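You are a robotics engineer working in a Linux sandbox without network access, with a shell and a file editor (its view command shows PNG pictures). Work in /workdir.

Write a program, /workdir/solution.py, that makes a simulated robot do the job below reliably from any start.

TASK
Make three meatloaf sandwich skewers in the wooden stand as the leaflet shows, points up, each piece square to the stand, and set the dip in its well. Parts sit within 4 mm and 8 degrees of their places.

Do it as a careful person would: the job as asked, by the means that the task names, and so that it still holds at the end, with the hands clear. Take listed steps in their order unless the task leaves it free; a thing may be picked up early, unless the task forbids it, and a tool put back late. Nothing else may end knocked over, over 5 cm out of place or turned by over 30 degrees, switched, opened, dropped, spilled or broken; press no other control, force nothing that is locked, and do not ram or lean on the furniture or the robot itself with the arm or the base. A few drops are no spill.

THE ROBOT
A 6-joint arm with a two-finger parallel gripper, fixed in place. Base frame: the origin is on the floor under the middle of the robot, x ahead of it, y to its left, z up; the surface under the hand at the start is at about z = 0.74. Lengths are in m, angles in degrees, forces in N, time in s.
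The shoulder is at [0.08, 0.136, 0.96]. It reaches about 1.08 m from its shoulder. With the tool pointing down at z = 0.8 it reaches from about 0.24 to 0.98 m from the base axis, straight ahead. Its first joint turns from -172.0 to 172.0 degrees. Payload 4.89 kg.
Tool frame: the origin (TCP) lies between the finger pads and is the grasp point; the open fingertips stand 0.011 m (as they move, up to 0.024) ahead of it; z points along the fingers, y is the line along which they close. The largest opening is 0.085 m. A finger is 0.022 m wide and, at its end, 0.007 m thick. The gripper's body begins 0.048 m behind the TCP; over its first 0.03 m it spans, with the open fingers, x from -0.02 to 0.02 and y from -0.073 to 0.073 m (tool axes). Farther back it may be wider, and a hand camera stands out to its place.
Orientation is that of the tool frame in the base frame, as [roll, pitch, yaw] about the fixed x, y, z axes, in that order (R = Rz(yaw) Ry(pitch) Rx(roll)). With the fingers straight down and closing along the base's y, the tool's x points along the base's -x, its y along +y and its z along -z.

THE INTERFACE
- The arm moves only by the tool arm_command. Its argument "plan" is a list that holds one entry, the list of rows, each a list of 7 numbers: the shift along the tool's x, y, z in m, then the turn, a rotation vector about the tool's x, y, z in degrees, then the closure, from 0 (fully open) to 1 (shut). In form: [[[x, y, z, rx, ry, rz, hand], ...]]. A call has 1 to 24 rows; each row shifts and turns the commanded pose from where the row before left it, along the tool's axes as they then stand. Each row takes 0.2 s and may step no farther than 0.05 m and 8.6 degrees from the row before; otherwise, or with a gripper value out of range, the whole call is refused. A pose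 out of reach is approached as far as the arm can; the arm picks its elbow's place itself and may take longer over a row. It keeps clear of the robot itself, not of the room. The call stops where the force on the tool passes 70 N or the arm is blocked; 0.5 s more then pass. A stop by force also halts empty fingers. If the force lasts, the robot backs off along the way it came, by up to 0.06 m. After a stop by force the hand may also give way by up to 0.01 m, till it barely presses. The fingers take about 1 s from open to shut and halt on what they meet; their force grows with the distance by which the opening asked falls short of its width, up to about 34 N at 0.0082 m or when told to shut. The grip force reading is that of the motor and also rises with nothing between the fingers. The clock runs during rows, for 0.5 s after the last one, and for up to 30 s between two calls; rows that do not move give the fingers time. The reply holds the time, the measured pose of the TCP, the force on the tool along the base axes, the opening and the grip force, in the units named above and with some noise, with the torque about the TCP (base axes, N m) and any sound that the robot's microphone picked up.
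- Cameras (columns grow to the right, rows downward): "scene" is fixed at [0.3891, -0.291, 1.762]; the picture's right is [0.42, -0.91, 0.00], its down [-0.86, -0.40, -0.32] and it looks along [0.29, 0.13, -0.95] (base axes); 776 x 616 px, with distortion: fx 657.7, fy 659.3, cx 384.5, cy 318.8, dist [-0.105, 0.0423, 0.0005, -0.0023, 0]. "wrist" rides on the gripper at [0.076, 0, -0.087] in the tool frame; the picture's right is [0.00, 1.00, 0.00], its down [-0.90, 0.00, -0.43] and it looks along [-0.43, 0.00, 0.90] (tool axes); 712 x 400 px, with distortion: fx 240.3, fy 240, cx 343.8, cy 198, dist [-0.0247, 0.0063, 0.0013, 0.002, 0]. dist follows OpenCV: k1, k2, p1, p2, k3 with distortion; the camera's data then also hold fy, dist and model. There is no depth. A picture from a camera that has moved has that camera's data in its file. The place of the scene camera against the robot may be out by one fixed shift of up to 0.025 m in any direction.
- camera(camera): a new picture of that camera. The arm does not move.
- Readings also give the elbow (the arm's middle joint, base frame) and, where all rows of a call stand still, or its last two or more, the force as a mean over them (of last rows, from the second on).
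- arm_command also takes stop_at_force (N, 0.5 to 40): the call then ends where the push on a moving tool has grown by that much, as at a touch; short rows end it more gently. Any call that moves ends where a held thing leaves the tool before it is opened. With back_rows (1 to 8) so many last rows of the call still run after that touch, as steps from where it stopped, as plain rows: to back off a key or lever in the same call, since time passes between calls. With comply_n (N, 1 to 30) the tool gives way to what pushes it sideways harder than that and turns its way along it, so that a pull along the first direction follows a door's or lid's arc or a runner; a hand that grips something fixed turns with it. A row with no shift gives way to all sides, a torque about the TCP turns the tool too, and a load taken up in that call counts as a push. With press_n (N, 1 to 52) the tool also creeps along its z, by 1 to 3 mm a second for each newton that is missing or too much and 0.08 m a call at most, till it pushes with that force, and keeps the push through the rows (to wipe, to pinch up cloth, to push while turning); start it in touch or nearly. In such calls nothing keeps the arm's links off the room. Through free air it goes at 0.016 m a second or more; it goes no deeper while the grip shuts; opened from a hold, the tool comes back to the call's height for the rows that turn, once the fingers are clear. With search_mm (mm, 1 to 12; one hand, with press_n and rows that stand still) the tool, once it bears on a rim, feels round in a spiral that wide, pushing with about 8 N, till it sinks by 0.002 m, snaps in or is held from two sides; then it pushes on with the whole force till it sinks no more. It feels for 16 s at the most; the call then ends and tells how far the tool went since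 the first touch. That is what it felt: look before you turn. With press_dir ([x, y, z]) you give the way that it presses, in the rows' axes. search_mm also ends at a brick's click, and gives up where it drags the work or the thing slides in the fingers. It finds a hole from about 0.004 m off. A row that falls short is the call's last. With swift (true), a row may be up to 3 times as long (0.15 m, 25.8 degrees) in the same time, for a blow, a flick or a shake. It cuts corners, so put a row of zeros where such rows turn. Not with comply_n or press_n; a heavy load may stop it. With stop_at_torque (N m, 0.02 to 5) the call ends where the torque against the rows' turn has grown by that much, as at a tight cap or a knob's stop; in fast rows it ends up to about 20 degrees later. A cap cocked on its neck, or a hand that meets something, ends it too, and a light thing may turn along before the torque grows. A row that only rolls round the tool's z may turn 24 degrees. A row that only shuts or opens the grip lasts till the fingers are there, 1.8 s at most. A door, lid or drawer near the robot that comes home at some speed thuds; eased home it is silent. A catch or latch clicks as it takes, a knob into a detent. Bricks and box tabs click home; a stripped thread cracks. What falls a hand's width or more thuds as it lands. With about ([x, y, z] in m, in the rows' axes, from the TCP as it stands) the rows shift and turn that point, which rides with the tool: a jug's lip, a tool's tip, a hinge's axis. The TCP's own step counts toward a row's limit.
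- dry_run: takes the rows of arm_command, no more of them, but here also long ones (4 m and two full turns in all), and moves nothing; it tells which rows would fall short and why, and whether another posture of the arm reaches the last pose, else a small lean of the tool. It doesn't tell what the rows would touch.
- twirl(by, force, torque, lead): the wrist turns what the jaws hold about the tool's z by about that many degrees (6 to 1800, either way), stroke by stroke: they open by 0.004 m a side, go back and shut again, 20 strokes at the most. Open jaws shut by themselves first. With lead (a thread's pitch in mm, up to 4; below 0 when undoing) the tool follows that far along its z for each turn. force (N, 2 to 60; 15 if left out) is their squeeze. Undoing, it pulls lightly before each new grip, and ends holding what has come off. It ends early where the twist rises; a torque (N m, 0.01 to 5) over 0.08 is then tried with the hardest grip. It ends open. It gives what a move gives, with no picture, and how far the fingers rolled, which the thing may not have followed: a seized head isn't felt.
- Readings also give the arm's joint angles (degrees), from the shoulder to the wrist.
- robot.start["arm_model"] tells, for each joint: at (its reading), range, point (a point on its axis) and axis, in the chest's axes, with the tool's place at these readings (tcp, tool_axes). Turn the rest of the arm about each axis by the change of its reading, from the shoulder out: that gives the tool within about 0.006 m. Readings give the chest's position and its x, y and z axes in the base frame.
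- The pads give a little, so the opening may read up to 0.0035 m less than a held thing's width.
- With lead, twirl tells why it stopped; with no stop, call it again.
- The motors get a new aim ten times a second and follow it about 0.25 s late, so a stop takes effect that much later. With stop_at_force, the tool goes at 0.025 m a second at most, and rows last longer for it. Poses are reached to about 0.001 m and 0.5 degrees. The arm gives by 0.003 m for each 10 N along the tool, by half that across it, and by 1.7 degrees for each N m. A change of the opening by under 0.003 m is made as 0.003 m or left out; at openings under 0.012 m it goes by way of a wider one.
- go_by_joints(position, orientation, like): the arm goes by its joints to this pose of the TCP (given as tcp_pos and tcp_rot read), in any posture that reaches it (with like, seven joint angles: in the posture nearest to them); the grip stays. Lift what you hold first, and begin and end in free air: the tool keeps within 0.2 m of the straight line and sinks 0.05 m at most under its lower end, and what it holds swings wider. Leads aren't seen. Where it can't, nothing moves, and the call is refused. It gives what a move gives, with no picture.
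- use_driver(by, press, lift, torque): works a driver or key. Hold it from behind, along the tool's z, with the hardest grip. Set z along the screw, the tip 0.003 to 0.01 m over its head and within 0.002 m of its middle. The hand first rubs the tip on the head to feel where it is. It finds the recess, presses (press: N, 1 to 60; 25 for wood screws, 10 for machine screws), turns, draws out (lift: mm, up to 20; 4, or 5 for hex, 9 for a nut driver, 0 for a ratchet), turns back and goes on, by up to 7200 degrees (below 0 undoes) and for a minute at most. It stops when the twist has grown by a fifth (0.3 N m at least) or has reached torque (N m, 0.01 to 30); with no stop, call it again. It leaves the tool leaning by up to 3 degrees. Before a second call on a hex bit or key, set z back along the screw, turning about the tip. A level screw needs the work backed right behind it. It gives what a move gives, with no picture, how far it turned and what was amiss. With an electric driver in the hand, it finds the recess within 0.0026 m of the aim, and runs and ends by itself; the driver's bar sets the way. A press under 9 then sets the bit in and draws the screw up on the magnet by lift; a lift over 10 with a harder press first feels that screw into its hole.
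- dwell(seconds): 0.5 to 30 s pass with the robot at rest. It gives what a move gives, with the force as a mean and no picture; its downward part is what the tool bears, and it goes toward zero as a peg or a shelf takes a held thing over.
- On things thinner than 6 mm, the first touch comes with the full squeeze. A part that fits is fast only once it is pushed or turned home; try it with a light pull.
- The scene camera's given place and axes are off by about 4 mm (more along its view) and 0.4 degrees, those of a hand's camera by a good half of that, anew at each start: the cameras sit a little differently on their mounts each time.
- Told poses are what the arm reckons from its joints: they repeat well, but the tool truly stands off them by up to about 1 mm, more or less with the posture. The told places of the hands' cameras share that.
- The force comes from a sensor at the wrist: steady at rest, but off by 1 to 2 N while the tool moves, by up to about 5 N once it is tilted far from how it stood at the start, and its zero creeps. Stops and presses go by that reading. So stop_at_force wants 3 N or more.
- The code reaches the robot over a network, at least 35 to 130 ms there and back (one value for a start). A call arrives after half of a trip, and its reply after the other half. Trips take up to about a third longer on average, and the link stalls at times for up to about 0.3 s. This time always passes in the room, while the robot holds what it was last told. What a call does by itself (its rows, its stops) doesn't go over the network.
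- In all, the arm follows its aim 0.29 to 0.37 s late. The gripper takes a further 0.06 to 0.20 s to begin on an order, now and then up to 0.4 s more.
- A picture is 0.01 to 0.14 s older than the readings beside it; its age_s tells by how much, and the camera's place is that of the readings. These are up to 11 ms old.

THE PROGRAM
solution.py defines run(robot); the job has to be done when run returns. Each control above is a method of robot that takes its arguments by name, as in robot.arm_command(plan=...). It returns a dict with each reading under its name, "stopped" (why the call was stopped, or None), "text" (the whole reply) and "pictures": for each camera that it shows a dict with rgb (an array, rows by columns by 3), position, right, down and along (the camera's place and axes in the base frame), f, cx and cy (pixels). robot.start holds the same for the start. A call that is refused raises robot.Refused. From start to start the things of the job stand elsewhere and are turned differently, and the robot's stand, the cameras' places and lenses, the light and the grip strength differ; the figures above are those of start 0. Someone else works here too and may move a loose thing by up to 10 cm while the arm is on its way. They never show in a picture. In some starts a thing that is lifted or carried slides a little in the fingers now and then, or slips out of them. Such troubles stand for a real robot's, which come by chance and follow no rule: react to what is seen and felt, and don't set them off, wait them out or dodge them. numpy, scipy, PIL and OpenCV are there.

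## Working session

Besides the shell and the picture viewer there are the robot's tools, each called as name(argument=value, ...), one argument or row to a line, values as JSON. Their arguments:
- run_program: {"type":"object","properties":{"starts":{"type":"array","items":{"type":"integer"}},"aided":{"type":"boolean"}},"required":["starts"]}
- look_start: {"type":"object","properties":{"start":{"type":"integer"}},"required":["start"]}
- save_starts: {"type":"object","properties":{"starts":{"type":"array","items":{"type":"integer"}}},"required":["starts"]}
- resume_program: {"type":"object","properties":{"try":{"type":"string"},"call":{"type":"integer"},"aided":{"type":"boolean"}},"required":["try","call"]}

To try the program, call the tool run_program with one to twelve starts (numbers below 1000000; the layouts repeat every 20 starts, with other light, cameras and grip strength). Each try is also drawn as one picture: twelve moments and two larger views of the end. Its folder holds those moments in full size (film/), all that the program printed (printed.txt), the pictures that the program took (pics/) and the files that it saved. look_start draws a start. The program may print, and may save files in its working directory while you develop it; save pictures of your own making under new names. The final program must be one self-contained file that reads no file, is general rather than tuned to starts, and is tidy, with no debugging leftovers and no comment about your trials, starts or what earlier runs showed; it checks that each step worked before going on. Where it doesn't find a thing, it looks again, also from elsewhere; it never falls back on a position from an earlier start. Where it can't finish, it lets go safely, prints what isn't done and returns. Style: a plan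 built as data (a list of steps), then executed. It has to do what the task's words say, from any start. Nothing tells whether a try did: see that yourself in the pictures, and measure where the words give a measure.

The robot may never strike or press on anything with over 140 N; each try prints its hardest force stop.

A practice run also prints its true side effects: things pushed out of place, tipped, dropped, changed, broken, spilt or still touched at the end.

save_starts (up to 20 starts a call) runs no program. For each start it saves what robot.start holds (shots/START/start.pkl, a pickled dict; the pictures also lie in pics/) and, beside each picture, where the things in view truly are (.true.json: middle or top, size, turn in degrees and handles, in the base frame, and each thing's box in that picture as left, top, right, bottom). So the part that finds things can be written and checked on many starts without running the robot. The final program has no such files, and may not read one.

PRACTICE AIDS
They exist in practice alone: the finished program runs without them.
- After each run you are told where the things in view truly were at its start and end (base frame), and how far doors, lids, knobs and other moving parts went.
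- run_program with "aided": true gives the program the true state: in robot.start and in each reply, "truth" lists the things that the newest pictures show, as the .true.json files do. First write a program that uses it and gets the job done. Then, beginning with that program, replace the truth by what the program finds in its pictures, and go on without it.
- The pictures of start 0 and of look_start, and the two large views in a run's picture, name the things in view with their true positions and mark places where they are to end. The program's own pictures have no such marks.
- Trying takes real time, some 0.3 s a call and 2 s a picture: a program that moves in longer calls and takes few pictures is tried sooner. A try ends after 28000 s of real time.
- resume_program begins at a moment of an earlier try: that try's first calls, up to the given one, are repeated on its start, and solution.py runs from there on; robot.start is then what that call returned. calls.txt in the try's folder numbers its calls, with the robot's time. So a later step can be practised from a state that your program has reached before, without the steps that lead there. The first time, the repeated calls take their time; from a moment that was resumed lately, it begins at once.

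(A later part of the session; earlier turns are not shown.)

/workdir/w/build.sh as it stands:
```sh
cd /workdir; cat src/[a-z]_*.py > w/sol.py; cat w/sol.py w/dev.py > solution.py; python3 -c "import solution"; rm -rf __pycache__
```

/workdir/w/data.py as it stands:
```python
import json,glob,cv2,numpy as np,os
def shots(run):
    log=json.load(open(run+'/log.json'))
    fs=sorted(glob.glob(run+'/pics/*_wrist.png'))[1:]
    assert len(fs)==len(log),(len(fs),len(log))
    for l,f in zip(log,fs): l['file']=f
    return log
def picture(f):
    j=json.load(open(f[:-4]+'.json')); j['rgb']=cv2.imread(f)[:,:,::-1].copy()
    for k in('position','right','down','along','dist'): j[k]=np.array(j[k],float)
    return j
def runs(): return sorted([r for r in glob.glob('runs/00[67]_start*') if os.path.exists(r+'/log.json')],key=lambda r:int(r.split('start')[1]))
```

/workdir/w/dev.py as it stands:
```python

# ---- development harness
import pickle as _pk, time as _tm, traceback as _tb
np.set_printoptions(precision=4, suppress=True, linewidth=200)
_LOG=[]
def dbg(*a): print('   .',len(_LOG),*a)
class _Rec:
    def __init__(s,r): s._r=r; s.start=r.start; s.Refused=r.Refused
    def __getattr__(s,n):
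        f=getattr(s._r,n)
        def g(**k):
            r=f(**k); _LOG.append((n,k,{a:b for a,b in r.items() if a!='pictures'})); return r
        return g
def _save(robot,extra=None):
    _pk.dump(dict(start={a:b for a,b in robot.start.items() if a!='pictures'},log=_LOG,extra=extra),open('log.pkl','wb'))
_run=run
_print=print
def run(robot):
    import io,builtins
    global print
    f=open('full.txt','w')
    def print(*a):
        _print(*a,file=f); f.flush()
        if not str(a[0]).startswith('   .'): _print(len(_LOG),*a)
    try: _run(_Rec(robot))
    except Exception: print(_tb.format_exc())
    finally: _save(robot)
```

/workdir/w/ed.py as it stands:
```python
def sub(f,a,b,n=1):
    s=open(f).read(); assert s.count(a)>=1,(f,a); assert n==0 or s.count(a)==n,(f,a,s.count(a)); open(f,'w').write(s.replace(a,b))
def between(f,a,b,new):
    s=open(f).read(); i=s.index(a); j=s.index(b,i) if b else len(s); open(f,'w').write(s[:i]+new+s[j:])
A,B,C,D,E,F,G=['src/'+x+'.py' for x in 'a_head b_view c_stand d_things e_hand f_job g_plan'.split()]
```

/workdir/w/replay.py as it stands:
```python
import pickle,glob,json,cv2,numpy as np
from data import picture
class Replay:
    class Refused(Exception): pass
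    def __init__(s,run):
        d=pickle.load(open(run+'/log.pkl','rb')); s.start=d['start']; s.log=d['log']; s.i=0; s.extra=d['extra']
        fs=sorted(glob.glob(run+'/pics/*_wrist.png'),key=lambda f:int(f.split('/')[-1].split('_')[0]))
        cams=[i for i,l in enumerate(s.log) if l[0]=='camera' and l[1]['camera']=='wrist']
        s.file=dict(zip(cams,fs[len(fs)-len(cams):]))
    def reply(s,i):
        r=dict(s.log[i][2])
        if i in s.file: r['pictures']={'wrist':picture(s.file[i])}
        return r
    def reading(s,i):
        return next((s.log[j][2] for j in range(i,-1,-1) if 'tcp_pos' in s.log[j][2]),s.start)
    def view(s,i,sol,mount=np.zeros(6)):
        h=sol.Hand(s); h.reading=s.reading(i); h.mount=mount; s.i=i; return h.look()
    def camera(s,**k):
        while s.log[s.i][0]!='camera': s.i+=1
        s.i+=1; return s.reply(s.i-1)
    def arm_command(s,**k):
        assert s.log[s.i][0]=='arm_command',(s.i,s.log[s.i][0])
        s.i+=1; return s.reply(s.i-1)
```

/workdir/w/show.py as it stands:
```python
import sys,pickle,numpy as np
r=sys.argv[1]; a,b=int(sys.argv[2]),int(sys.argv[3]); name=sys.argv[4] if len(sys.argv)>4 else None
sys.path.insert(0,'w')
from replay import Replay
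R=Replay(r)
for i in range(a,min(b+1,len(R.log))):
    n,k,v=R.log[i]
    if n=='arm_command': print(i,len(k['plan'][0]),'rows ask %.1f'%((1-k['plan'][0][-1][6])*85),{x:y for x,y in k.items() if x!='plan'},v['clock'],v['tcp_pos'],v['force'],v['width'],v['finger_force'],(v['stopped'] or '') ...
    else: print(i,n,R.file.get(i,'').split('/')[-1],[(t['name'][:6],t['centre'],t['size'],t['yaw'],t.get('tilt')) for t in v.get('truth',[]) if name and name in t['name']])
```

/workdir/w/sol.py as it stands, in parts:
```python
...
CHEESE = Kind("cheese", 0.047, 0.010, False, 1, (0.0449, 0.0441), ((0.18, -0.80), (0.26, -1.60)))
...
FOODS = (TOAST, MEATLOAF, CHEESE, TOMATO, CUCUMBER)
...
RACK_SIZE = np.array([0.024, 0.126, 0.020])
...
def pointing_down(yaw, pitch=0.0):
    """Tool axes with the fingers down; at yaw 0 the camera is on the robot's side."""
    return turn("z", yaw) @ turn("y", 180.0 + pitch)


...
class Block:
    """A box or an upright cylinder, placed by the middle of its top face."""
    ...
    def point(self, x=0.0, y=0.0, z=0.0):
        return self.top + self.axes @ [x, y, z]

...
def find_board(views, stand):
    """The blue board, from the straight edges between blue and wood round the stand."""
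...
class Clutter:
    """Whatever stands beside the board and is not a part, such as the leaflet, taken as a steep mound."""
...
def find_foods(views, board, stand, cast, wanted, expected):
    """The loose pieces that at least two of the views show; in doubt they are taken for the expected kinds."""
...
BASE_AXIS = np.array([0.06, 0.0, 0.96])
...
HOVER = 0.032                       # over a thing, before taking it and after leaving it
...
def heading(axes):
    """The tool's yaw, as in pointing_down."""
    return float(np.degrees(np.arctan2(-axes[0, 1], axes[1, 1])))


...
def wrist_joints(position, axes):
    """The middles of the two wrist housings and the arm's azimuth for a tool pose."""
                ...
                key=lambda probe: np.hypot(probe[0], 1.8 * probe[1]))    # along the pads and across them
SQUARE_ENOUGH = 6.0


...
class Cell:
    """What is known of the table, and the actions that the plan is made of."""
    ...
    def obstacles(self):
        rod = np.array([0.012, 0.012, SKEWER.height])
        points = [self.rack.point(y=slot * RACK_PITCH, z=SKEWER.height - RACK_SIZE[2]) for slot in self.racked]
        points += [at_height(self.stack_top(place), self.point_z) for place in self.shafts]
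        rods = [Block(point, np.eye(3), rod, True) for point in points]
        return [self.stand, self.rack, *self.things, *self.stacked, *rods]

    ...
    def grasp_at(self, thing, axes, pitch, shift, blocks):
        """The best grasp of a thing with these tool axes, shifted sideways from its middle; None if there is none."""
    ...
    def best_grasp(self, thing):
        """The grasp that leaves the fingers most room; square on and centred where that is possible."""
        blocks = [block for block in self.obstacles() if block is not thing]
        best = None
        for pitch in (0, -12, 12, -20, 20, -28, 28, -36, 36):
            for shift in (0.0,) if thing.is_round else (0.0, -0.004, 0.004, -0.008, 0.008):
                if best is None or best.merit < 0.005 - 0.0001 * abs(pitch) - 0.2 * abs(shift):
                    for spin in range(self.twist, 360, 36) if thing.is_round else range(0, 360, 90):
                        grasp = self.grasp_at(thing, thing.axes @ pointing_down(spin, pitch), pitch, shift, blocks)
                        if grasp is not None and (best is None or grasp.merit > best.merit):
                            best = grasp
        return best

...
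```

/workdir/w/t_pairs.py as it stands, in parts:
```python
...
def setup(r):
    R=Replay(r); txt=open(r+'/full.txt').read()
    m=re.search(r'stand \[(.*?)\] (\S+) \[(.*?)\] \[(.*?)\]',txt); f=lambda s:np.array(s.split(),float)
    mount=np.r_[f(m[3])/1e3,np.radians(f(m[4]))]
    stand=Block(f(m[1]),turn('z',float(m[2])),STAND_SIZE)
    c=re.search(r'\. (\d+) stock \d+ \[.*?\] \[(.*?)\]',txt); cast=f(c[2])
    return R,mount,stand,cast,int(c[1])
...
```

run_program(
  starts=[51,60,61],
  aided=true,
)

```text
start 51: the program ran to its end; ended at 902 s after 637 calls; force stops 0; side effects: none; picture: runs/022_start51/film.png
truly, at the start (base frame, m): dip pot middle [0.542, -0.268, 0.771], turned -130.0 degrees; toast square middle [0.818, -0.115, 0.759], turned -84.0 degrees; toast square middle [0.705, 0.039, 0.759], turned -13.0 degrees; steel skewer middle [0.81, -0.181, 0.804], turned -90.0 degrees; meatloaf square middle [0.602, -0.442, 0.76], turned 81.0 degrees; tomato slice middle [0.737, -0.64, 0.745], turned -117.0 degrees; toast square middle [0.742, -0.065, 0.759], turned -102.0 degrees; toast square middle [0.776, 0.084, 0.759], turned -100.0 degrees; steel skewer middle [0.81, -0.226, 0.804], turned -90.0 degrees; meatloaf square middle [0.623, -0.27, 0.76], turned -172.0 degrees; cheese square middle [0.827, -0.628, 0.752], turned -160.0 degrees; toast square middle [0.806, -0.037, 0.759], turned -92.0 degrees; toast square middle [0.858, 0.028, 0.756], turned 175.0 degrees; steel skewer middle [0.81, -0.271, 0.804], turned -90.0 degrees; meatloaf square middle [0.702, -0.526, 0.76], turned -100.0 degrees; cucumber slice middle [0.628, -0.603, 0.757], turned 141.0 degrees
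truly, at the end (base frame, m): dip pot middle [0.542, -0.268, 0.771], turned -130.0 degrees; toast square middle [0.818, -0.115, 0.759], turned -84.0 degrees; toast square middle [0.711, -0.285, 0.783], turned -88.0 degrees; steel skewer middle [0.71, -0.143, 0.808], turned -90.0 degrees; meatloaf square middle [0.71, -0.216, 0.798], turned 0.0 degrees; tomato slice middle [0.709, -0.144, 0.811], turned 162.0 degrees; toast square middle [0.742, -0.065, 0.759], turned -102.0 degrees; toast square middle [0.709, -0.214, 0.783], turned 180.0 degrees; steel skewer middle [0.71, -0.215, 0.808], turned -90.0 degrees; meatloaf square middle [0.709, -0.142, 0.798], turned -90.0 degrees; cheese square middle [0.827, -0.628, 0.752], turned -160.0 degrees; toast square middle [0.709, -0.142, 0.783], turned 180.0 degrees; toast square middle [0.859, 0.028, 0.756], turned 176.0 degrees; steel skewer middle [0.709, -0.287, 0.808], turned 90.0 degrees; meatloaf square middle [0.709, -0.287, 0.798], turned -90.0 degrees; cucumber slice middle [0.628, -0.603, 0.757], turned 141.0 degrees
154 stand skewer 3 in its hole: the skewer slipped out of the fingers
444 thread meatloaf on skewer 3 as layer 2: the meatloaf is not where it was
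586 thread cheese on skewer 2 as layer 3: the fingers cannot get at the cheese
596 thread cheese on skewer 2 as layer 3: the fingers cannot get at the cheese
606 thread cheese on skewer 2 as layer 3: the fingers cannot get at the cheese
616 thread cheese on skewer 2 as layer 3: the fingers cannot get at the cheese
626 thread cheese on skewer 2 as layer 3: the fingers cannot get at the cheese
636 thread cheese on skewer 2 as layer 3: the fingers cannot get at the cheese
637 Not done: thread cheese on skewer 2 as layer 3; thread cucumber on skewer 3 as layer 3; thread toast on skewer 1 as layer 4; thread toast on skewer 2 as layer 4; thread toast on skewer 3 as layer 4; set the dip in its well; take the hand away

start 60: the program ran to its end; ended at 896 s after 692 calls; force stops 0; side effects: none; picture: runs/022_start60/film.png
truly, at the start (base frame, m): dip pot middle [0.753, -0.241, 0.771], turned 58.0 degrees; toast square middle [0.554, -0.021, 0.759], turned 154.0 degrees; toast square middle [0.564, 0.123, 0.759], turned 98.0 degrees; steel skewer middle [0.76, -0.031, 0.804], turned -90.0 degrees; meatloaf square middle [0.567, -0.383, 0.76], turned 43.0 degrees; tomato slice middle [0.501, -0.298, 0.757], turned -113.0 degrees; toast square middle [0.778, 0.036, 0.759], turned -39.0 degrees; toast square middle [0.68, 0.237, 0.759], turned -94.0 degrees; steel skewer middle [0.76, -0.076, 0.804], turned -90.0 degrees; meatloaf square middle [0.564, -0.106, 0.76], turned 68.0 degrees; cheese square middle [0.778, -0.449, 0.757], turned -13.0 degrees; toast square middle [0.648, 0.132, 0.759], turned 5.0 degrees; toast square middle [0.775, 0.201, 0.759], turned -30.0 degrees; steel skewer middle [0.76, -0.121, 0.804], turned -90.0 degrees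; meatloaf square middle [0.668, -0.494, 0.748], turned 48.0 degrees; cucumber slice middle [0.707, -0.318, 0.757], turned -122.0 degrees
truly, at the end (base frame, m): dip pot middle [0.66, -0.212, 0.775], turned -26.0 degrees; toast square middle [0.66, 0.008, 0.823], turned 90.0 degrees; toast square middle [0.66, -0.137, 0.783], turned -178.0 degrees; steel skewer middle [0.66, 0.007, 0.808], turned -89.0 degrees; meatloaf square middle [0.659, -0.065, 0.798], turned 90.0 degrees; tomato slice middle [0.66, 0.008, 0.811], turned -30.0 degrees; toast square middle [0.661, -0.137, 0.823], turned -90.0 degrees; toast square middle [0.66, -0.064, 0.783], turned -180.0 degrees; steel skewer middle [0.659, -0.066, 0.808], turned -90.0 degrees; meatloaf square middle [0.66, 0.007, 0.798], turned 0.0 degrees; cheese square middle [0.66, -0.065, 0.811], turned -90.0 degrees; toast square middle [0.66, 0.007, 0.783], turned 91.0 degrees; toast square middle [0.66, -0.065, 0.823], turned -90.0 degrees; steel skewer middle [0.66, -0.137, 0.808], turned -90.0 degrees; meatloaf square middle [0.66, -0.136, 0.798], turned 0.0 degrees; cucumber slice middle [0.66, -0.137, 0.811], turned -38.0 degrees
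380 thread meatloaf on skewer 3 as layer 2: the meatloaf is not where it was
692 The three skewers and the dip are in the stand.

start 61: the program ran to its end; ended at 1037 s after 776 calls; force stops 0; side effects: none; picture: runs/022_start61/film.png
truly, at the start (base frame, m): dip pot middle [0.527, -0.193, 0.771], turned 61.0 degrees; toast square middle [0.761, 0.02, 0.759], turned 95.0 degrees; toast square middle [0.552, 0.237, 0.759], turned 90.0 degrees; steel skewer middle [0.76, -0.032, 0.804], turned -90.0 degrees; meatloaf square middle [0.496, -0.352, 0.76], turned 91.0 degrees; tomato slice middle [0.683, -0.413, 0.757], turned 7.0 degrees; toast square middle [0.549, 0.036, 0.759], turned -151.0 degrees; toast square middle [0.639, 0.256, 0.756], turned 152.0 degrees; steel skewer middle [0.76, -0.077, 0.804], turned -90.0 degrees; meatloaf square middle [0.79, -0.487, 0.748], turned -8.0 degrees; cheese square middle [0.598, -0.503, 0.745], turned -85.0 degrees; toast square middle [0.728, 0.221, 0.759], turned 154.0 degrees; steel skewer middle [0.76, -0.122, 0.804], turned -90.0 degrees; meatloaf square middle [0.784, -0.378, 0.76], turned 145.0 degrees; cucumber slice middle [0.51, -0.459, 0.755], turned -114.0 degrees; skewer stand middle [0.66, -0.105, 0.764], turned -90.0 degrees
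truly, at the end (base frame, m): dip pot middle [0.659, -0.212, 0.775], turned -24.0 degrees; toast square middle [0.66, -0.137, 0.823], turned 90.0 degrees; toast square middle [0.661, 0.007, 0.783], turned 180.0 degrees; steel skewer middle [0.66, 0.007, 0.808], turned -90.0 degrees; meatloaf square middle [0.661, 0.006, 0.798], turned 180.0 degrees; tomato slice middle [0.661, 0.007, 0.811], turned -81.0 degrees; toast square middle [0.66, -0.137, 0.783], turned -90.0 degrees; toast square middle [0.66, 0.008, 0.823], turned 90.0 degrees; steel skewer middle [0.66, -0.065, 0.808], turned -90.0 degrees; meatloaf square middle [0.66, -0.137, 0.798], turned 0.0 degrees; cheese square middle [0.661, -0.065, 0.811], turned 0.0 degrees; toast square middle [0.661, -0.065, 0.823], turned 180.0 degrees; toast square middle [0.66, -0.064, 0.783], turned 89.0 degrees; steel skewer middle [0.66, -0.137, 0.808], turned -90.0 degrees; meatloaf square middle [0.66, -0.066, 0.798], turned 90.0 degrees; cucumber slice middle [0.66, -0.136, 0.811], turned -23.0 degrees
587 thread cucumber on skewer 3 as layer 3: the cucumber is not where it was
776 The three skewers and the dip are in the stand.
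```

```bash
cd /workdir && ls -d runs/*start31 runs/*start11 runs/*start51 2>/dev/null; grep -h "take cheese" runs/*start31/full.txt runs/*start11/full.txt 2>/dev/null; grep -v -E "skewer_on|find_stray" runs/022_start51/full.txt | grep -A14 "STEP thread cheese" | head -40 | cut -c1-200; python3 w/show.py runs/022_start51 576 586 cheese | cut -c1-240
```

```text
runs/008_start31
runs/009_start51
runs/019_start51
runs/022_start51
   . 576 STEP thread cheese on skewer 2 as layer 3 824.5
   . 582 fit_stand [ 0.375   0.0625 -0.1687] 0.67
   . 582 shaft [ 0.4 -0.4] [-0.5157  0.5157] [0.3729 0.3785 0.4048] [0.3739 0.3891 0.411 ]
thread cheese on skewer 2 as layer 3: the fingers cannot get at the cheese
   . 586 STEP thread cheese on skewer 2 as layer 3 836.4
   . 592 fit_stand [ 0.3125 -0.1875 -0.2625] 0.67
   . 592 shaft [0. 0.] [-0.6875  0.    ] [0.4286 0.4326 0.4048] [0.4301 0.4388 0.4069]
thread cheese on skewer 2 as layer 3: the fingers cannot get at the cheese
   . 596 STEP thread cheese on skewer 2 as layer 3 848.7
   . 602 fit_stand [ 0.3125  0.125  -0.2062] 0.67
   . 602 shaft [0.4 0.4] [-0.5157 -0.5157] [0.3741 0.4207 0.3957] [0.3985 0.4245 0.4006]
thread cheese on skewer 2 as layer 3: the fingers cannot get at the cheese
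   . 606 STEP thread cheese on skewer 2 as layer 3 861.4
   . 612 fit_stand [ 0.2813  0.0312 -0.1781] 0.67
   . 612 shaft [ 0.4 -0.4] [-0.6875  0.1719] [0.3987 0.4326 0.3563] [0.4022 0.4338 0.3628]
thread cheese on skewer 2 as layer 3: the fingers cannot get at the cheese
   . 616 STEP thread cheese on skewer 2 as layer 3 874.1
   . 622 fit_stand [ 0.1875 -0.1875 -0.1875] 0.67
   . 622 shaft [ 0.  -0.4] [-0.5157  0.    ] [0.4359 0.4616 0.3542] [0.4366 0.4657 0.3657]
thread cheese on skewer 2 as layer 3: the fingers cannot get at the cheese
   . 626 STEP thread cheese on skewer 2 as layer 3 886.6
   . 632 fit_stand [ 0.3125  0.2188 -0.1969] 0.67
   . 632 shaft [0. 0.] [-0.3438  0.    ] [0.3989 0.4546 0.4125] [0.4022 0.4557 0.4131]
thread cheese on skewer 2 as layer 3: the fingers cannot get at the cheese
Not done: thread cheese on skewer 2 as layer 3; thread cucumber on skewer 3 as layer 3; thread toast on skewer 1 as layer 4; thread toast on skewer 2 as layer 4; thread toast on skewer 3 as layer 4; s
576 3 rows ask 54.0 {} 827.1 [0.7259, -0.1283, 0.9048] [-1.0, 0.6, 0.1] 0.0544 0.0  {}
577 camera 628_wrist.png [('cheese', [0.827, -0.628, 0.752], [0.047, 0.047, 0.01], -160.0, 13)]
578 3 rows ask 54.0 {} 828.6 [0.72, -0.2134, 0.9041] [0.1, 0.4, -0.6] 0.0544 0.1  {}
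579 camera 630_wrist.png [('cheese', [0.827, -0.628, 0.752], [0.047, 0.047, 0.01], -160.0, 13)]
580 3 rows ask 54.0 {} 831.0 [0.7252, -0.2989, 0.9047] [-0.5, 0.5, -0.1] 0.0544 0.1  {}
581 camera 632_wrist.png [('cheese', [0.827, -0.628, 0.752], [0.047, 0.047, 0.01], -160.0, 13)]
582 10 rows ask 54.0 {} 834.1 [0.7937, -0.5029, 0.9045] [-0.1, 0.6, 0.0] 0.0544 0.1  {}
583 camera 634_wrist.png [('cheese', [0.827, -0.628, 0.752], [0.047, 0.047, 0.01], -160.0, 13)]
584 6 rows ask 54.0 {} 836.4 [0.6997, -0.6177, 0.9044] [-0.2, 0.6, -0.2] 0.0544 0.0  {}
585 camera 636_wrist.png [('cheese', [0.827, -0.628, 0.752], [0.047, 0.047, 0.01], -160.0, 13)]
586 13 rows ask 54.0 {} 840.3 [0.7251, -0.2984, 0.9041] [0.0, -0.1, -0.4] 0.0544 0.0  {}
```

```bash
cd /workdir && sed -n 1,60p w/t_pairs.py | cut -c1-220; cat w/replay.py; python3 - <<'EOF'
import cv2,numpy as np
a=[cv2.imread('runs/022_start51/pics/%d_wrist.png'%i) for i in (634,636)]
cv2.imwrite('w/a.png',np.hstack(a))
EOF
grep -h "take \(cheese\|tomato\)" runs/008_start31/*.txt runs/009_start51/*.txt runs/022_start51/full.txt | cut -c1-200; tail -n 3 runs/009_start51/printed.txt | cut -c1-200
```

```text
import sys,numpy as np,cv2,re,glob,pickle,os
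sys.path.insert(0,'w')
import sol; from sol import *
from replay import Replay
from multiprocessing import Pool
np.set_printoptions(precision=2,suppress=True,linewidth=200)
def setup(r):
    R=Replay(r); txt=open(r+'/full.txt').read()
    m=re.search(r'stand \[(.*?)\] (\S+) \[(.*?)\] \[(.*?)\]',txt); f=lambda s:np.array(s.split(),float)
    mount=np.r_[f(m[3])/1e3,np.radians(f(m[4]))]
    stand=Block(f(m[1]),turn('z',float(m[2])),STAND_SIZE)
    c=re.search(r'\. (\d+) stock \d+ \[.*?\] \[(.*?)\]',txt); cast=f(c[2])
    return R,mount,stand,cast,int(c[1])
def work(r):
    R,mount,stand,cast,n0=setup(r)
    board=Block(stand.point(z=-.024),np.eye(3),np.array([.3,.7,.012]))
    cams=[i for i in sorted(R.file)]
    sets=[[i for i in cams if n0-17<i<n0]]
    for a,b in zip(cams,cams[1:]):
        pa,pb=(np.array(R.reading(i)['tcp_pos']) for i in (a,b))
        if a>n0 and b-a==2 and abs(pa[2]-.905)<.004 and abs(pb[2]-.905)<.004 and np.linalg.norm(pa-pb)>.12 and R.reading(a)['finger_force']<1: sets.append([a,b])
    out=[]; n=0
    for S in sets:
        views=[R.view(i,sol,mount) for i in S]
        def covered(point,m=0):
            return len(S)>2 or len([v for v in views if v.sees(point+circle(0.016+m,8)).all() and flat_distance(v.position,point)<1.05*(v.position[2]-point[2])-m])>1
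        T={tuple(t['centre']):t for i in S for t in R.log[i][2].get('truth',[]) if t['name'].split()[-1] in('square','slice')}.values()
        holes=stand_holes(stand)
        T=[t for t in T if min(flat_distance(t['centre'],h) for h in holes)>.008]
        C=[t for t in T if covered(np.array(t['centre'])+[0,0,t['size'][2]/2],.003)]
        exp=[k for k in FOODS for t in (C if '-c' in sys.argv else []) if k.name in t['name']] if '-c' in sys.argv or len(S)==2 else []
        if '-c' not in sys.argv: exp=[k for k in FOODS for _ in range(k.count if len(S)>2 else 6)]
        F=find_foods(views,board,stand,cast,lambda p:covered(p) and min(flat_distance(p,h) for h in holes)>.008,exp)
        n+=len(C)
        for t in C:
            if not any(flat_distance(f.middle,t['centre'])<.006 for f in F): out.append((r[-11:],S[:2],'MISSED',t['name'],t['centre'],t.get('tilt')))
        for f in F:
            t=min(T,key=lambda t:flat_distance(t['centre'],f.middle),default=None)
            al={k.name:round(v[0],2) for k,v in f.all.items()}
            if t is None or flat_distance(f.middle,t['centre'])>.006: out.append((r[-11:],S[:2],'FALSE',f.kind.name,f.top*1e3,f.colour,al))
            elif f.kind.name not in t['name']: out.append((r[-11:],S[:2],'WRONG',f.kind.name,t['name'],f.colour,al))
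            elif abs(f.tilt-(t.get('tilt') or 0))>5 or np.abs(f.middle-t['centre']).max()>.003 or (not f.is_round and abs(wrap(f.yaw-t['yaw'],90))>5): out.append((r[-11:],S[:2],'POSE',f.kind.name,(f.middle-t['centre'])*1
            elif len(al)>1 and np.ptp(sorted(al.values())[-2:])<.08: out.append((r[-11:],S[:2],'close',f.kind.name,f.colour,al))
    return n,out
if __name__=='__main__':
    rs=[r for r in sorted(glob.glob(sys.argv[1])) if os.path.exists(r+'/full.txt') and 'stock' in open(r+'/full.txt').read()]
    N=0
    for n,out in Pool(2).imap(work,rs):
        N+=n
        for o in out: print(*o)
    print('pieces',N)
import pickle,glob,json,cv2,numpy as np
from data import picture
class Replay:
    class Refused(Exception): pass
    def __init__(s,run):
        d=pickle.load(open(run+'/log.pkl','rb')); s.start=d['start']; s.log=d['log']; s.i=0; s.extra=d['extra']
        fs=sorted(glob.glob(run+'/pics/*_wrist.png'),key=lambda f:int(f.split('/')[-1].split('_')[0]))
        cams=[i for i,l in enumerate(s.log) if l[0]=='camera' and l[1]['camera']=='wrist']
        s.file=dict(zip(cams,fs[len(fs)-len(cams):]))
    def reply(s,i):
        r=dict(s.log[i][2])
        if i in s.file: r['pictures']={'wrist':picture(s.file[i])}
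        return r
    def reading(s,i):
        return next((s.log[j][2] for j in range(i,-1,-1) if 'tcp_pos' in s.log[j][2]),s.start)
    def view(s,i,sol,mount=np.zeros(6)):
        h=sol.Hand(s); h.reading=s.reading(i); h.mount=mount; s.i=i; return h.look()
    def camera(s,**k):
        while s.log[s.i][0]!='camera': s.i+=1
        s.i+=1; return s.reply(s.i-1)
    def arm_command(s,**k):
        assert s.log[s.i][0]=='arm_command',(s.i,s.log[s.i][0])
        s.i+=1; return s.reply(s.i-1)
   . 494 take tomato [ 0.7367 -0.6397  0.7493] yaw 0.0 tilt 0.0 heading -60.0 lean 12.0 open 58.0 merit 4.6
   . 540 take tomato [ 0.7341 -0.5551  0.7611] yaw 0.0 tilt 0.0 heading -9.0 lean 0.0 open 58.0 merit 6.0
301 thread meatloaf on skewer 3 as layer 2: the meatloaf is not where it was
310 thread meatloaf on skewer 3 as layer 2: the meatloaf is not where it was
310 Not done: thread meatloaf on skewer 3 as layer 2; thread tomato on skewer 1 as layer 3; thread cheese on skewer 2 as layer 3; thread cucumber on skewer 3 as layer 3; thread toast on skewer 1 as la
```

View /workdir/w/a.png

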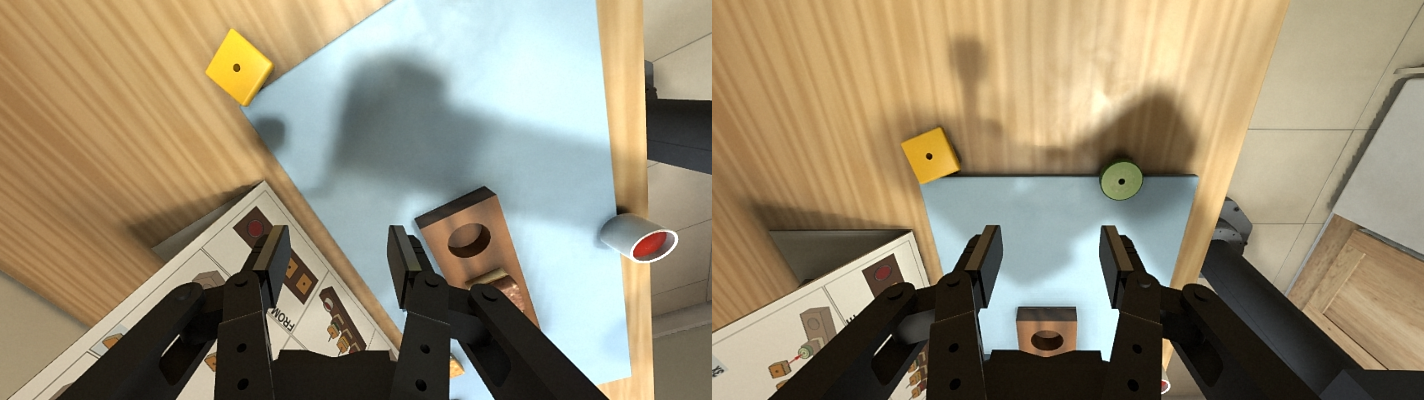

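```bash
cd /workdir && cat > w/t_reach.py <<'EOF'
import sys,time; sys.path.insert(0,'w')
from t_pairs import *
r='runs/022_start51'
R,mount,stand,cast,n0=setup(r); cams=sorted(R.file)
S=[R.view(i,sol,mount) for i in cams if n0-17<i<n0]
board=find_board(S,stand); things=find_foods(S,board,stand,cast,lambda p:True,[k for k in FOODS for _ in range(k.count)])
cell=Cell(R); cell.stand,cell.board,cell.rack=stand,board,Block(stand.point(.1,.029,-.004),stand.axes,RACK_SIZE)
cell.clutter=Clutter(S,board,things); cell.things=things; cell.racked=()
V=[R.view(i,sol,mount) for i in (583,585)]
ch=[t for t in find_foods(V,board,stand,cast,lambda p:True,[CHEESE]) if t.kind is CHEESE][0]
print(ch.top*1e3,ch.yaw,ch.tilt,ch.axes[:,2],board.top,board.size,board.yaw)
cell.things=[t for t in things if t.kind is not CHEESE]
pickle.dump((cell.stand,cell.board,cell.rack,cell.clutter,cell.things,ch),open('w/c51.pkl','wb'))
for spin in range(0,360,90):
  for pitch in (0,-12,12,-20,20,-28,28,-36,36,-45,45):
    axes=ch.axes@pointing_down(spin,pitch); pos=ch.top-axes[:,2]*.014
    j,az=wrist_joints(pos,axes); span=np.linalg.norm(j[0]-BASE_AXIS)
    if span<.83: print(spin,pitch,'span %.3f hover %.3f'%(span,np.linalg.norm(wrist_joints(pos+ch.axes[:,2]*HOVER,axes)[0][0]-BASE_AXIS)),'roll %.0f'%(az-heading(axes)),'heading %.0f'%heading(axes),[ (g and round(g.merit*1e3,1)) for g in (cell.grasp_at(ch,axes,pitch,s,cell.obstacles()) for s in (0,-.004,.004,-.008,.008))])
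EOF
python3 w/t_reach.py
```

```text
[ 827.28 -628.08  755.57] 19.90309959251536 14.426538046253535 [ 0.04 -0.25  0.97] [ 0.69 -0.25  0.75] [0.7  0.31 0.01] 89.99999999999999
90 28 span 0.826 hover 0.834 roll -156 heading 110 [None, None, None, None, None]
90 36 span 0.801 hover 0.808 roll -155 heading 110 [None, None, None, None, None]
90 45 span 0.778 hover 0.783 roll -154 heading 110 [np.float64(1.1), np.float64(0.3), np.float64(0.3), np.float64(-0.5), np.float64(-0.5)]
270 -28 span 0.826 hover 0.834 roll 24 heading -70 [None, None, None, None, None]
270 -36 span 0.801 hover 0.808 roll 25 heading -70 [None, None, None, None, None]
270 -45 span 0.778 hover 0.783 roll 26 heading -70 [np.float64(1.2), np.float64(0.4), np.float64(0.4), np.float64(-0.4), np.float64(-0.4)]
```

```bash
cd /workdir && python3 - <<'EOF'
import sys; sys.path.insert(0,'w')
from ed import *
sub(F,"        for pitch in (0, -12, 12, -20, 20, -28, 28, -36, 36):\n","        for pitch in GRASP_PITCHES:\n")
sub(F,"SQUARE_ENOUGH = 6.0\n","GRASP_PITCHES = (0, *(sign * pitch for pitch in (12, 20, 28, 36, 44, 52) for sign in (-1, 1)))\nSQUARE_ENOUGH = 6.0\n")
EOF
sh w/build.sh; cat w/t_grasp.py | head -40 | cut -c1-200
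```

```text
import sys,time,pickle; sys.path.insert(0,'w')
from replay import *
import sol
from sol import *
np.set_printoptions(precision=3,suppress=True,linewidth=170)
for r in sys.argv[1:]:
    R=Replay(r)
    c=Cell(R); c.locate_stand()
    cams=[i for i in sorted(R.file) if i>=R.i][:8]
    views=[R.view(i,sol,c.hand.mount) for i in cams]
    c.board=find_board(views,c.stand); c.rack=find_rack(views,c.stand,c.board); c.cast=colour_cast(views,c.board)
    t0=time.time(); c.take_stock(views); print(time.time()-t0,c.cast,len(c.things)); c.clutter=Clutter(views,c.board,c.things)
    c.racked=[]
    for t in c.things:
        t0=time.time(); g=c.best_grasp(t)
        print(t.kind.name,t.top,round(t.tilt),getattr(t,'miss',0).__round__(2),g and ('head %.0f lean %.0f open %.1f merit %.1f'%(heading(g.axes),np.degrees(np.arccos(min(1,-g.axes[:,2]@t.axes[:,2])))
    im=np.clip(c.clutter.gap*2000+128,0,255).astype(np.uint8); cv2.imwrite('w/a.png',cv2.resize(im[::-1,::-1],None,fx=2,fy=2))
```

run_program(
  starts=[51],
  aided=true,
)

```text
start 51: the program ran to its end; ended at 1032 s after 771 calls; force stops 0; side effects: none; picture: runs/023_start51/film.png
truly, at the start (base frame, m): dip pot middle [0.542, -0.268, 0.771], turned -130.0 degrees; toast square middle [0.818, -0.115, 0.759], turned -84.0 degrees; toast square middle [0.705, 0.039, 0.759], turned -13.0 degrees; steel skewer middle [0.81, -0.181, 0.804], turned -90.0 degrees; meatloaf square middle [0.602, -0.442, 0.76], turned 81.0 degrees; tomato slice middle [0.737, -0.64, 0.745], turned -117.0 degrees; toast square middle [0.742, -0.065, 0.759], turned -102.0 degrees; toast square middle [0.776, 0.084, 0.759], turned -100.0 degrees; steel skewer middle [0.81, -0.226, 0.804], turned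 -90.0 degrees; meatloaf square middle [0.623, -0.27, 0.76], turned -172.0 degrees; cheese square middle [0.827, -0.628, 0.752], turned -160.0 degrees; toast square middle [0.806, -0.037, 0.759], turned -92.0 degrees; toast square middle [0.858, 0.028, 0.756], turned 175.0 degrees; steel skewer middle [0.81, -0.271, 0.804], turned -90.0 degrees; meatloaf square middle [0.702, -0.526, 0.76], turned -100.0 degrees; cucumber slice middle [0.628, -0.603, 0.757], turned 141.0 degrees
truly, at the end (base frame, m): dip pot middle [0.71, -0.362, 0.775], turned -43.0 degrees; toast square middle [0.711, -0.143, 0.823], turned -90.0 degrees; toast square middle [0.71, -0.286, 0.783], turned -92.0 degrees; steel skewer middle [0.71, -0.143, 0.808], turned -90.0 degrees; meatloaf square middle [0.71, -0.215, 0.798], turned 0.0 degrees; tomato slice middle [0.71, -0.142, 0.811], turned 162.0 degrees; toast square middle [0.71, -0.215, 0.823], turned -90.0 degrees; toast square middle [0.709, -0.214, 0.783], turned -178.0 degrees; steel skewer middle [0.71, -0.215, 0.808], turned -90.0 degrees; meatloaf square middle [0.71, -0.143, 0.798], turned -90.0 degrees; cheese square middle [0.71, -0.215, 0.811], turned -180.0 degrees; toast square middle [0.709, -0.142, 0.783], turned -180.0 degrees; toast square middle [0.71, -0.287, 0.823], turned 90.0 degrees; steel skewer middle [0.71, -0.287, 0.808], turned -90.0 degrees; meatloaf square middle [0.71, -0.287, 0.798], turned 180.0 degrees; cucumber slice middle [0.71, -0.286, 0.811], turned 52.0 degrees
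304 thread meatloaf on skewer 1 as layer 2: the meatloaf is not where it was
771 The three skewers and the dip are in the stand.
```

```bash
cd /workdir && grep -A26 "STEP thread cheese" runs/023_start51/full.txt | cut -c1-180
```

```text
   . 495 STEP thread cheese on skewer 2 as layer 3 646.6
   . 501 fit_stand [ 0.     -0.0312 -0.225 ] 0.67
   . 501 shaft [0.4 0. ] [-0.8594  0.    ] [0.4067 0.4269 0.4488] [0.4099 0.4272 0.4512]
   . 505 take cheese [ 0.8272 -0.6279  0.756 ] yaw 20.2 tilt 15.0 heading -69.8 lean 44.0 open 59.0 merit 1.3
   . 510 lies_as_known (array([-0.    , -0.0937, -0.    ]), array([0.632]))
   . 514 grip cheese 44.9 0.0462 5.2 [-0.4, 0.0, 0.6]
   . 515 load cheese [ 5.4265 -0.     16.4165] [ 0.1347 -0.1875 -0.1304] 5.2
   . 517 load cheese [ 5.5612 -0.1875 16.286 ] [ 1.1224  0.1875 -1.087 ] 5.2
   . 517 lay_as cheese [ 0.7742 -0.5536  0.7561] -29.999999999999996 0.0
   . 529 take cheese [ 0.7761 -0.5541  0.7613] yaw 59.9 tilt 0.0 heading -30.1 lean 0.0 open 59.0 merit 5.9
   . 533 lies_as_known (array([ 0.    , -0.3125,  0.    ]), array([0.6868]))
   . 537 grip cheese 44.9 0.0462 4.4 [-0.5, 0.2, 0.6]
   . 538 load cheese [-0.2274 -0.     15.018 ] [-0.0625  0.0312  0.    ] 4.4
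   . 540 load cheese [-0.2899  0.0312 15.018 ] [-0.4375  0.3125 -0.    ] 4.6
   . 545 load cheese [-0.7274  0.3437 15.018 ] [ 0.3125 -0.875   0.    ] 4.5
   . 549 load cheese [-0.4149 -0.5313 15.018 ] [1.875 0.25  0.   ] 4.0
   . 551 release [-0.4432  0.0448 -0.1643] [-0.8, 0.3, -0.2]
   . 558 fit_stand [-0.625 -0.125  0.225] 0.66
   . 558 fit_stacked cheese [-0.4875 -0.0469 -0.9469] 0.09375 0.75 [254.6914 254.4277 110.6934] 0.05
   . 558 STEP thread cucumber on skewer 3 as layer 3 745.4
   . 564 fit_stand [-0.0938  0.0938 -0.1781] 0.62
   . 564 shaft [0.4 0. ] [-2.0626 -0.6875] [0.4068 0.314  0.3501] [0.408  0.3256 0.3558]
   . 568 take cucumber [ 0.628  -0.6021  0.7616] yaw 0.0 tilt 0.0 heading -0.0 lean 0.0 open 56.0 merit 6.0
   . 572 lies_as_known (array([0.25  , 0.0313, 0.    ]), array([0.6385]))
   . 576 grip cucumber 42.0 0.0428 2.2 [-1.1, 0.1, 0.3]
   . 577 load cucumber [-0.0978  0.     15.3417] [-0.125   0.3125 -0.0002] 2.2
   . 579 load cucumber [-0.2228  0.3125 15.3415] [ 0.75   -0.125   0.0013] 2.1
```

View /workdir/runs/023_start51/film.png

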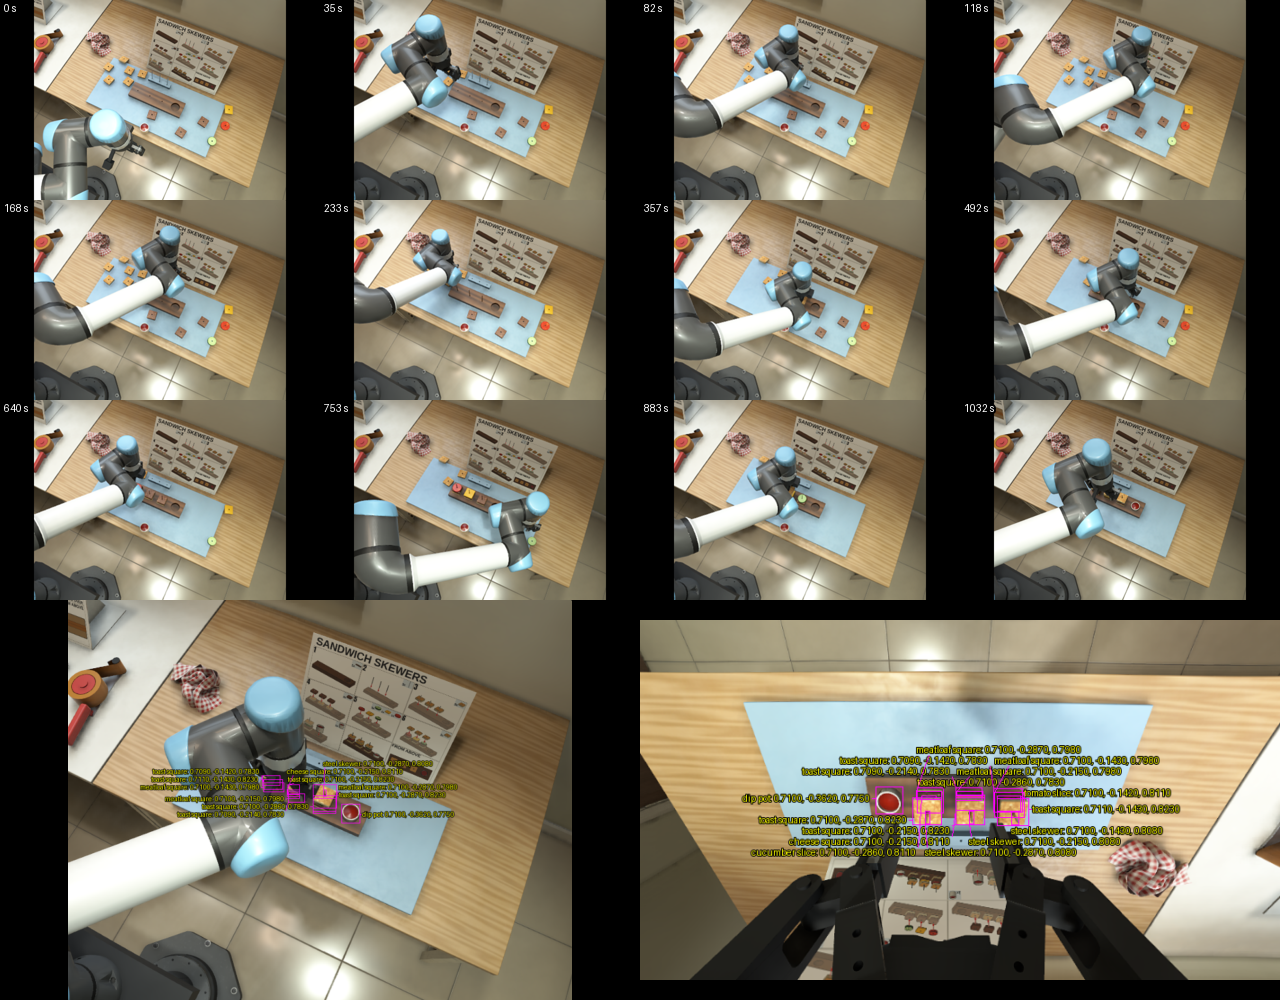

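```bash
cd /workdir && ls shots/3 shots/3/pics 2>/dev/null | head; python3 - <<'EOF'
import cv2,numpy as np,glob
ims=[]
for s in range(20):
    f=sorted(glob.glob(f'shots/{s}/**/*scene.png',recursive=True))[0]
    ims.append(cv2.resize(cv2.imread(f),(388,308),interpolation=cv2.INTER_AREA))
cv2.imwrite('w/a.png',np.vstack([np.hstack(ims[i:i+5]) for i in range(0,20,5)]))
EOF
```

```text
shots/3:
pics
start.pkl

shots/3/pics:
000_scene.json
000_scene.png
000_scene.true.json
000_wrist.json
000_wrist.png
```

View /workdir/w/a.png

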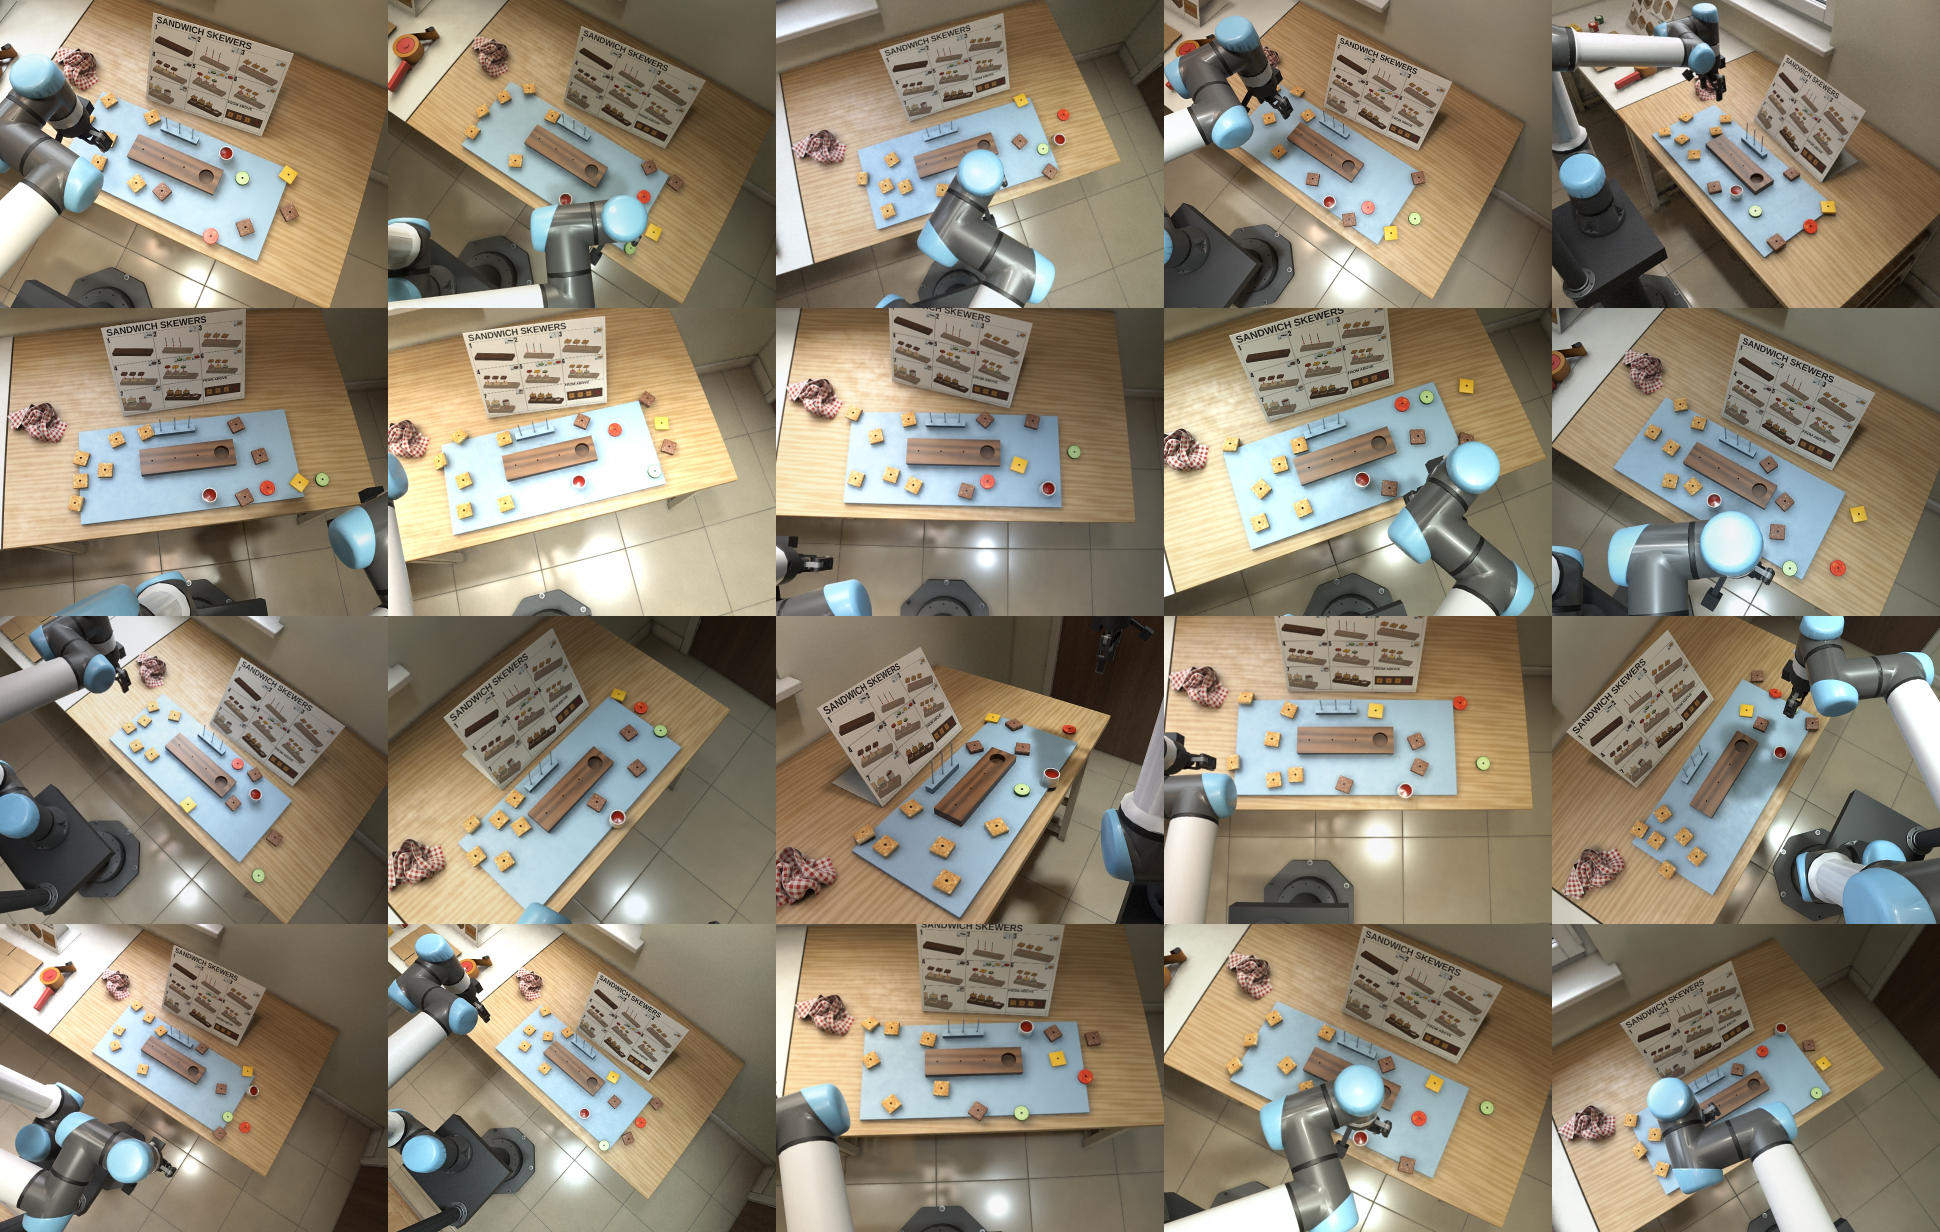

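```bash
cd /workdir && python3 - <<'EOF'
import cv2,numpy as np,glob
L=[cv2.imread(sorted(glob.glob(f'shots/{s}/**/*scene.png',recursive=True))[0]) for s in range(20)]
ref=L[17]; sift=cv2.SIFT_create()
up=lambda im:cv2.resize(im,None,fx=2,fy=2,interpolation=cv2.INTER_CUBIC)
mask=np.zeros((1232,1552),np.uint8); mask[0:370,590:1140]=255
k0,d0=sift.detectAndCompute(up(ref),mask); out=[]
for im in L:
    u=up(im); k,d=sift.detectAndCompute(u,None)
    m=[a for a,b in cv2.BFMatcher().knnMatch(d0,d,2) if a.distance<.8*b.distance]
    H,_=cv2.findHomography(np.float32([k[a.trainIdx].pt for a in m]),np.float32([k0[a.queryIdx].pt for a in m]),cv2.RANSAC,3)
    out.append(cv2.resize(cv2.warpPerspective(u,H,(1552,1232))[150:270,760:960],None,fx=1.6,fy=1.6))
cv2.imwrite('w/a.png',np.vstack([np.hstack(out[i:i+5]) for i in range(0,20,5)]))
EOF
```

```text
(no output)
```

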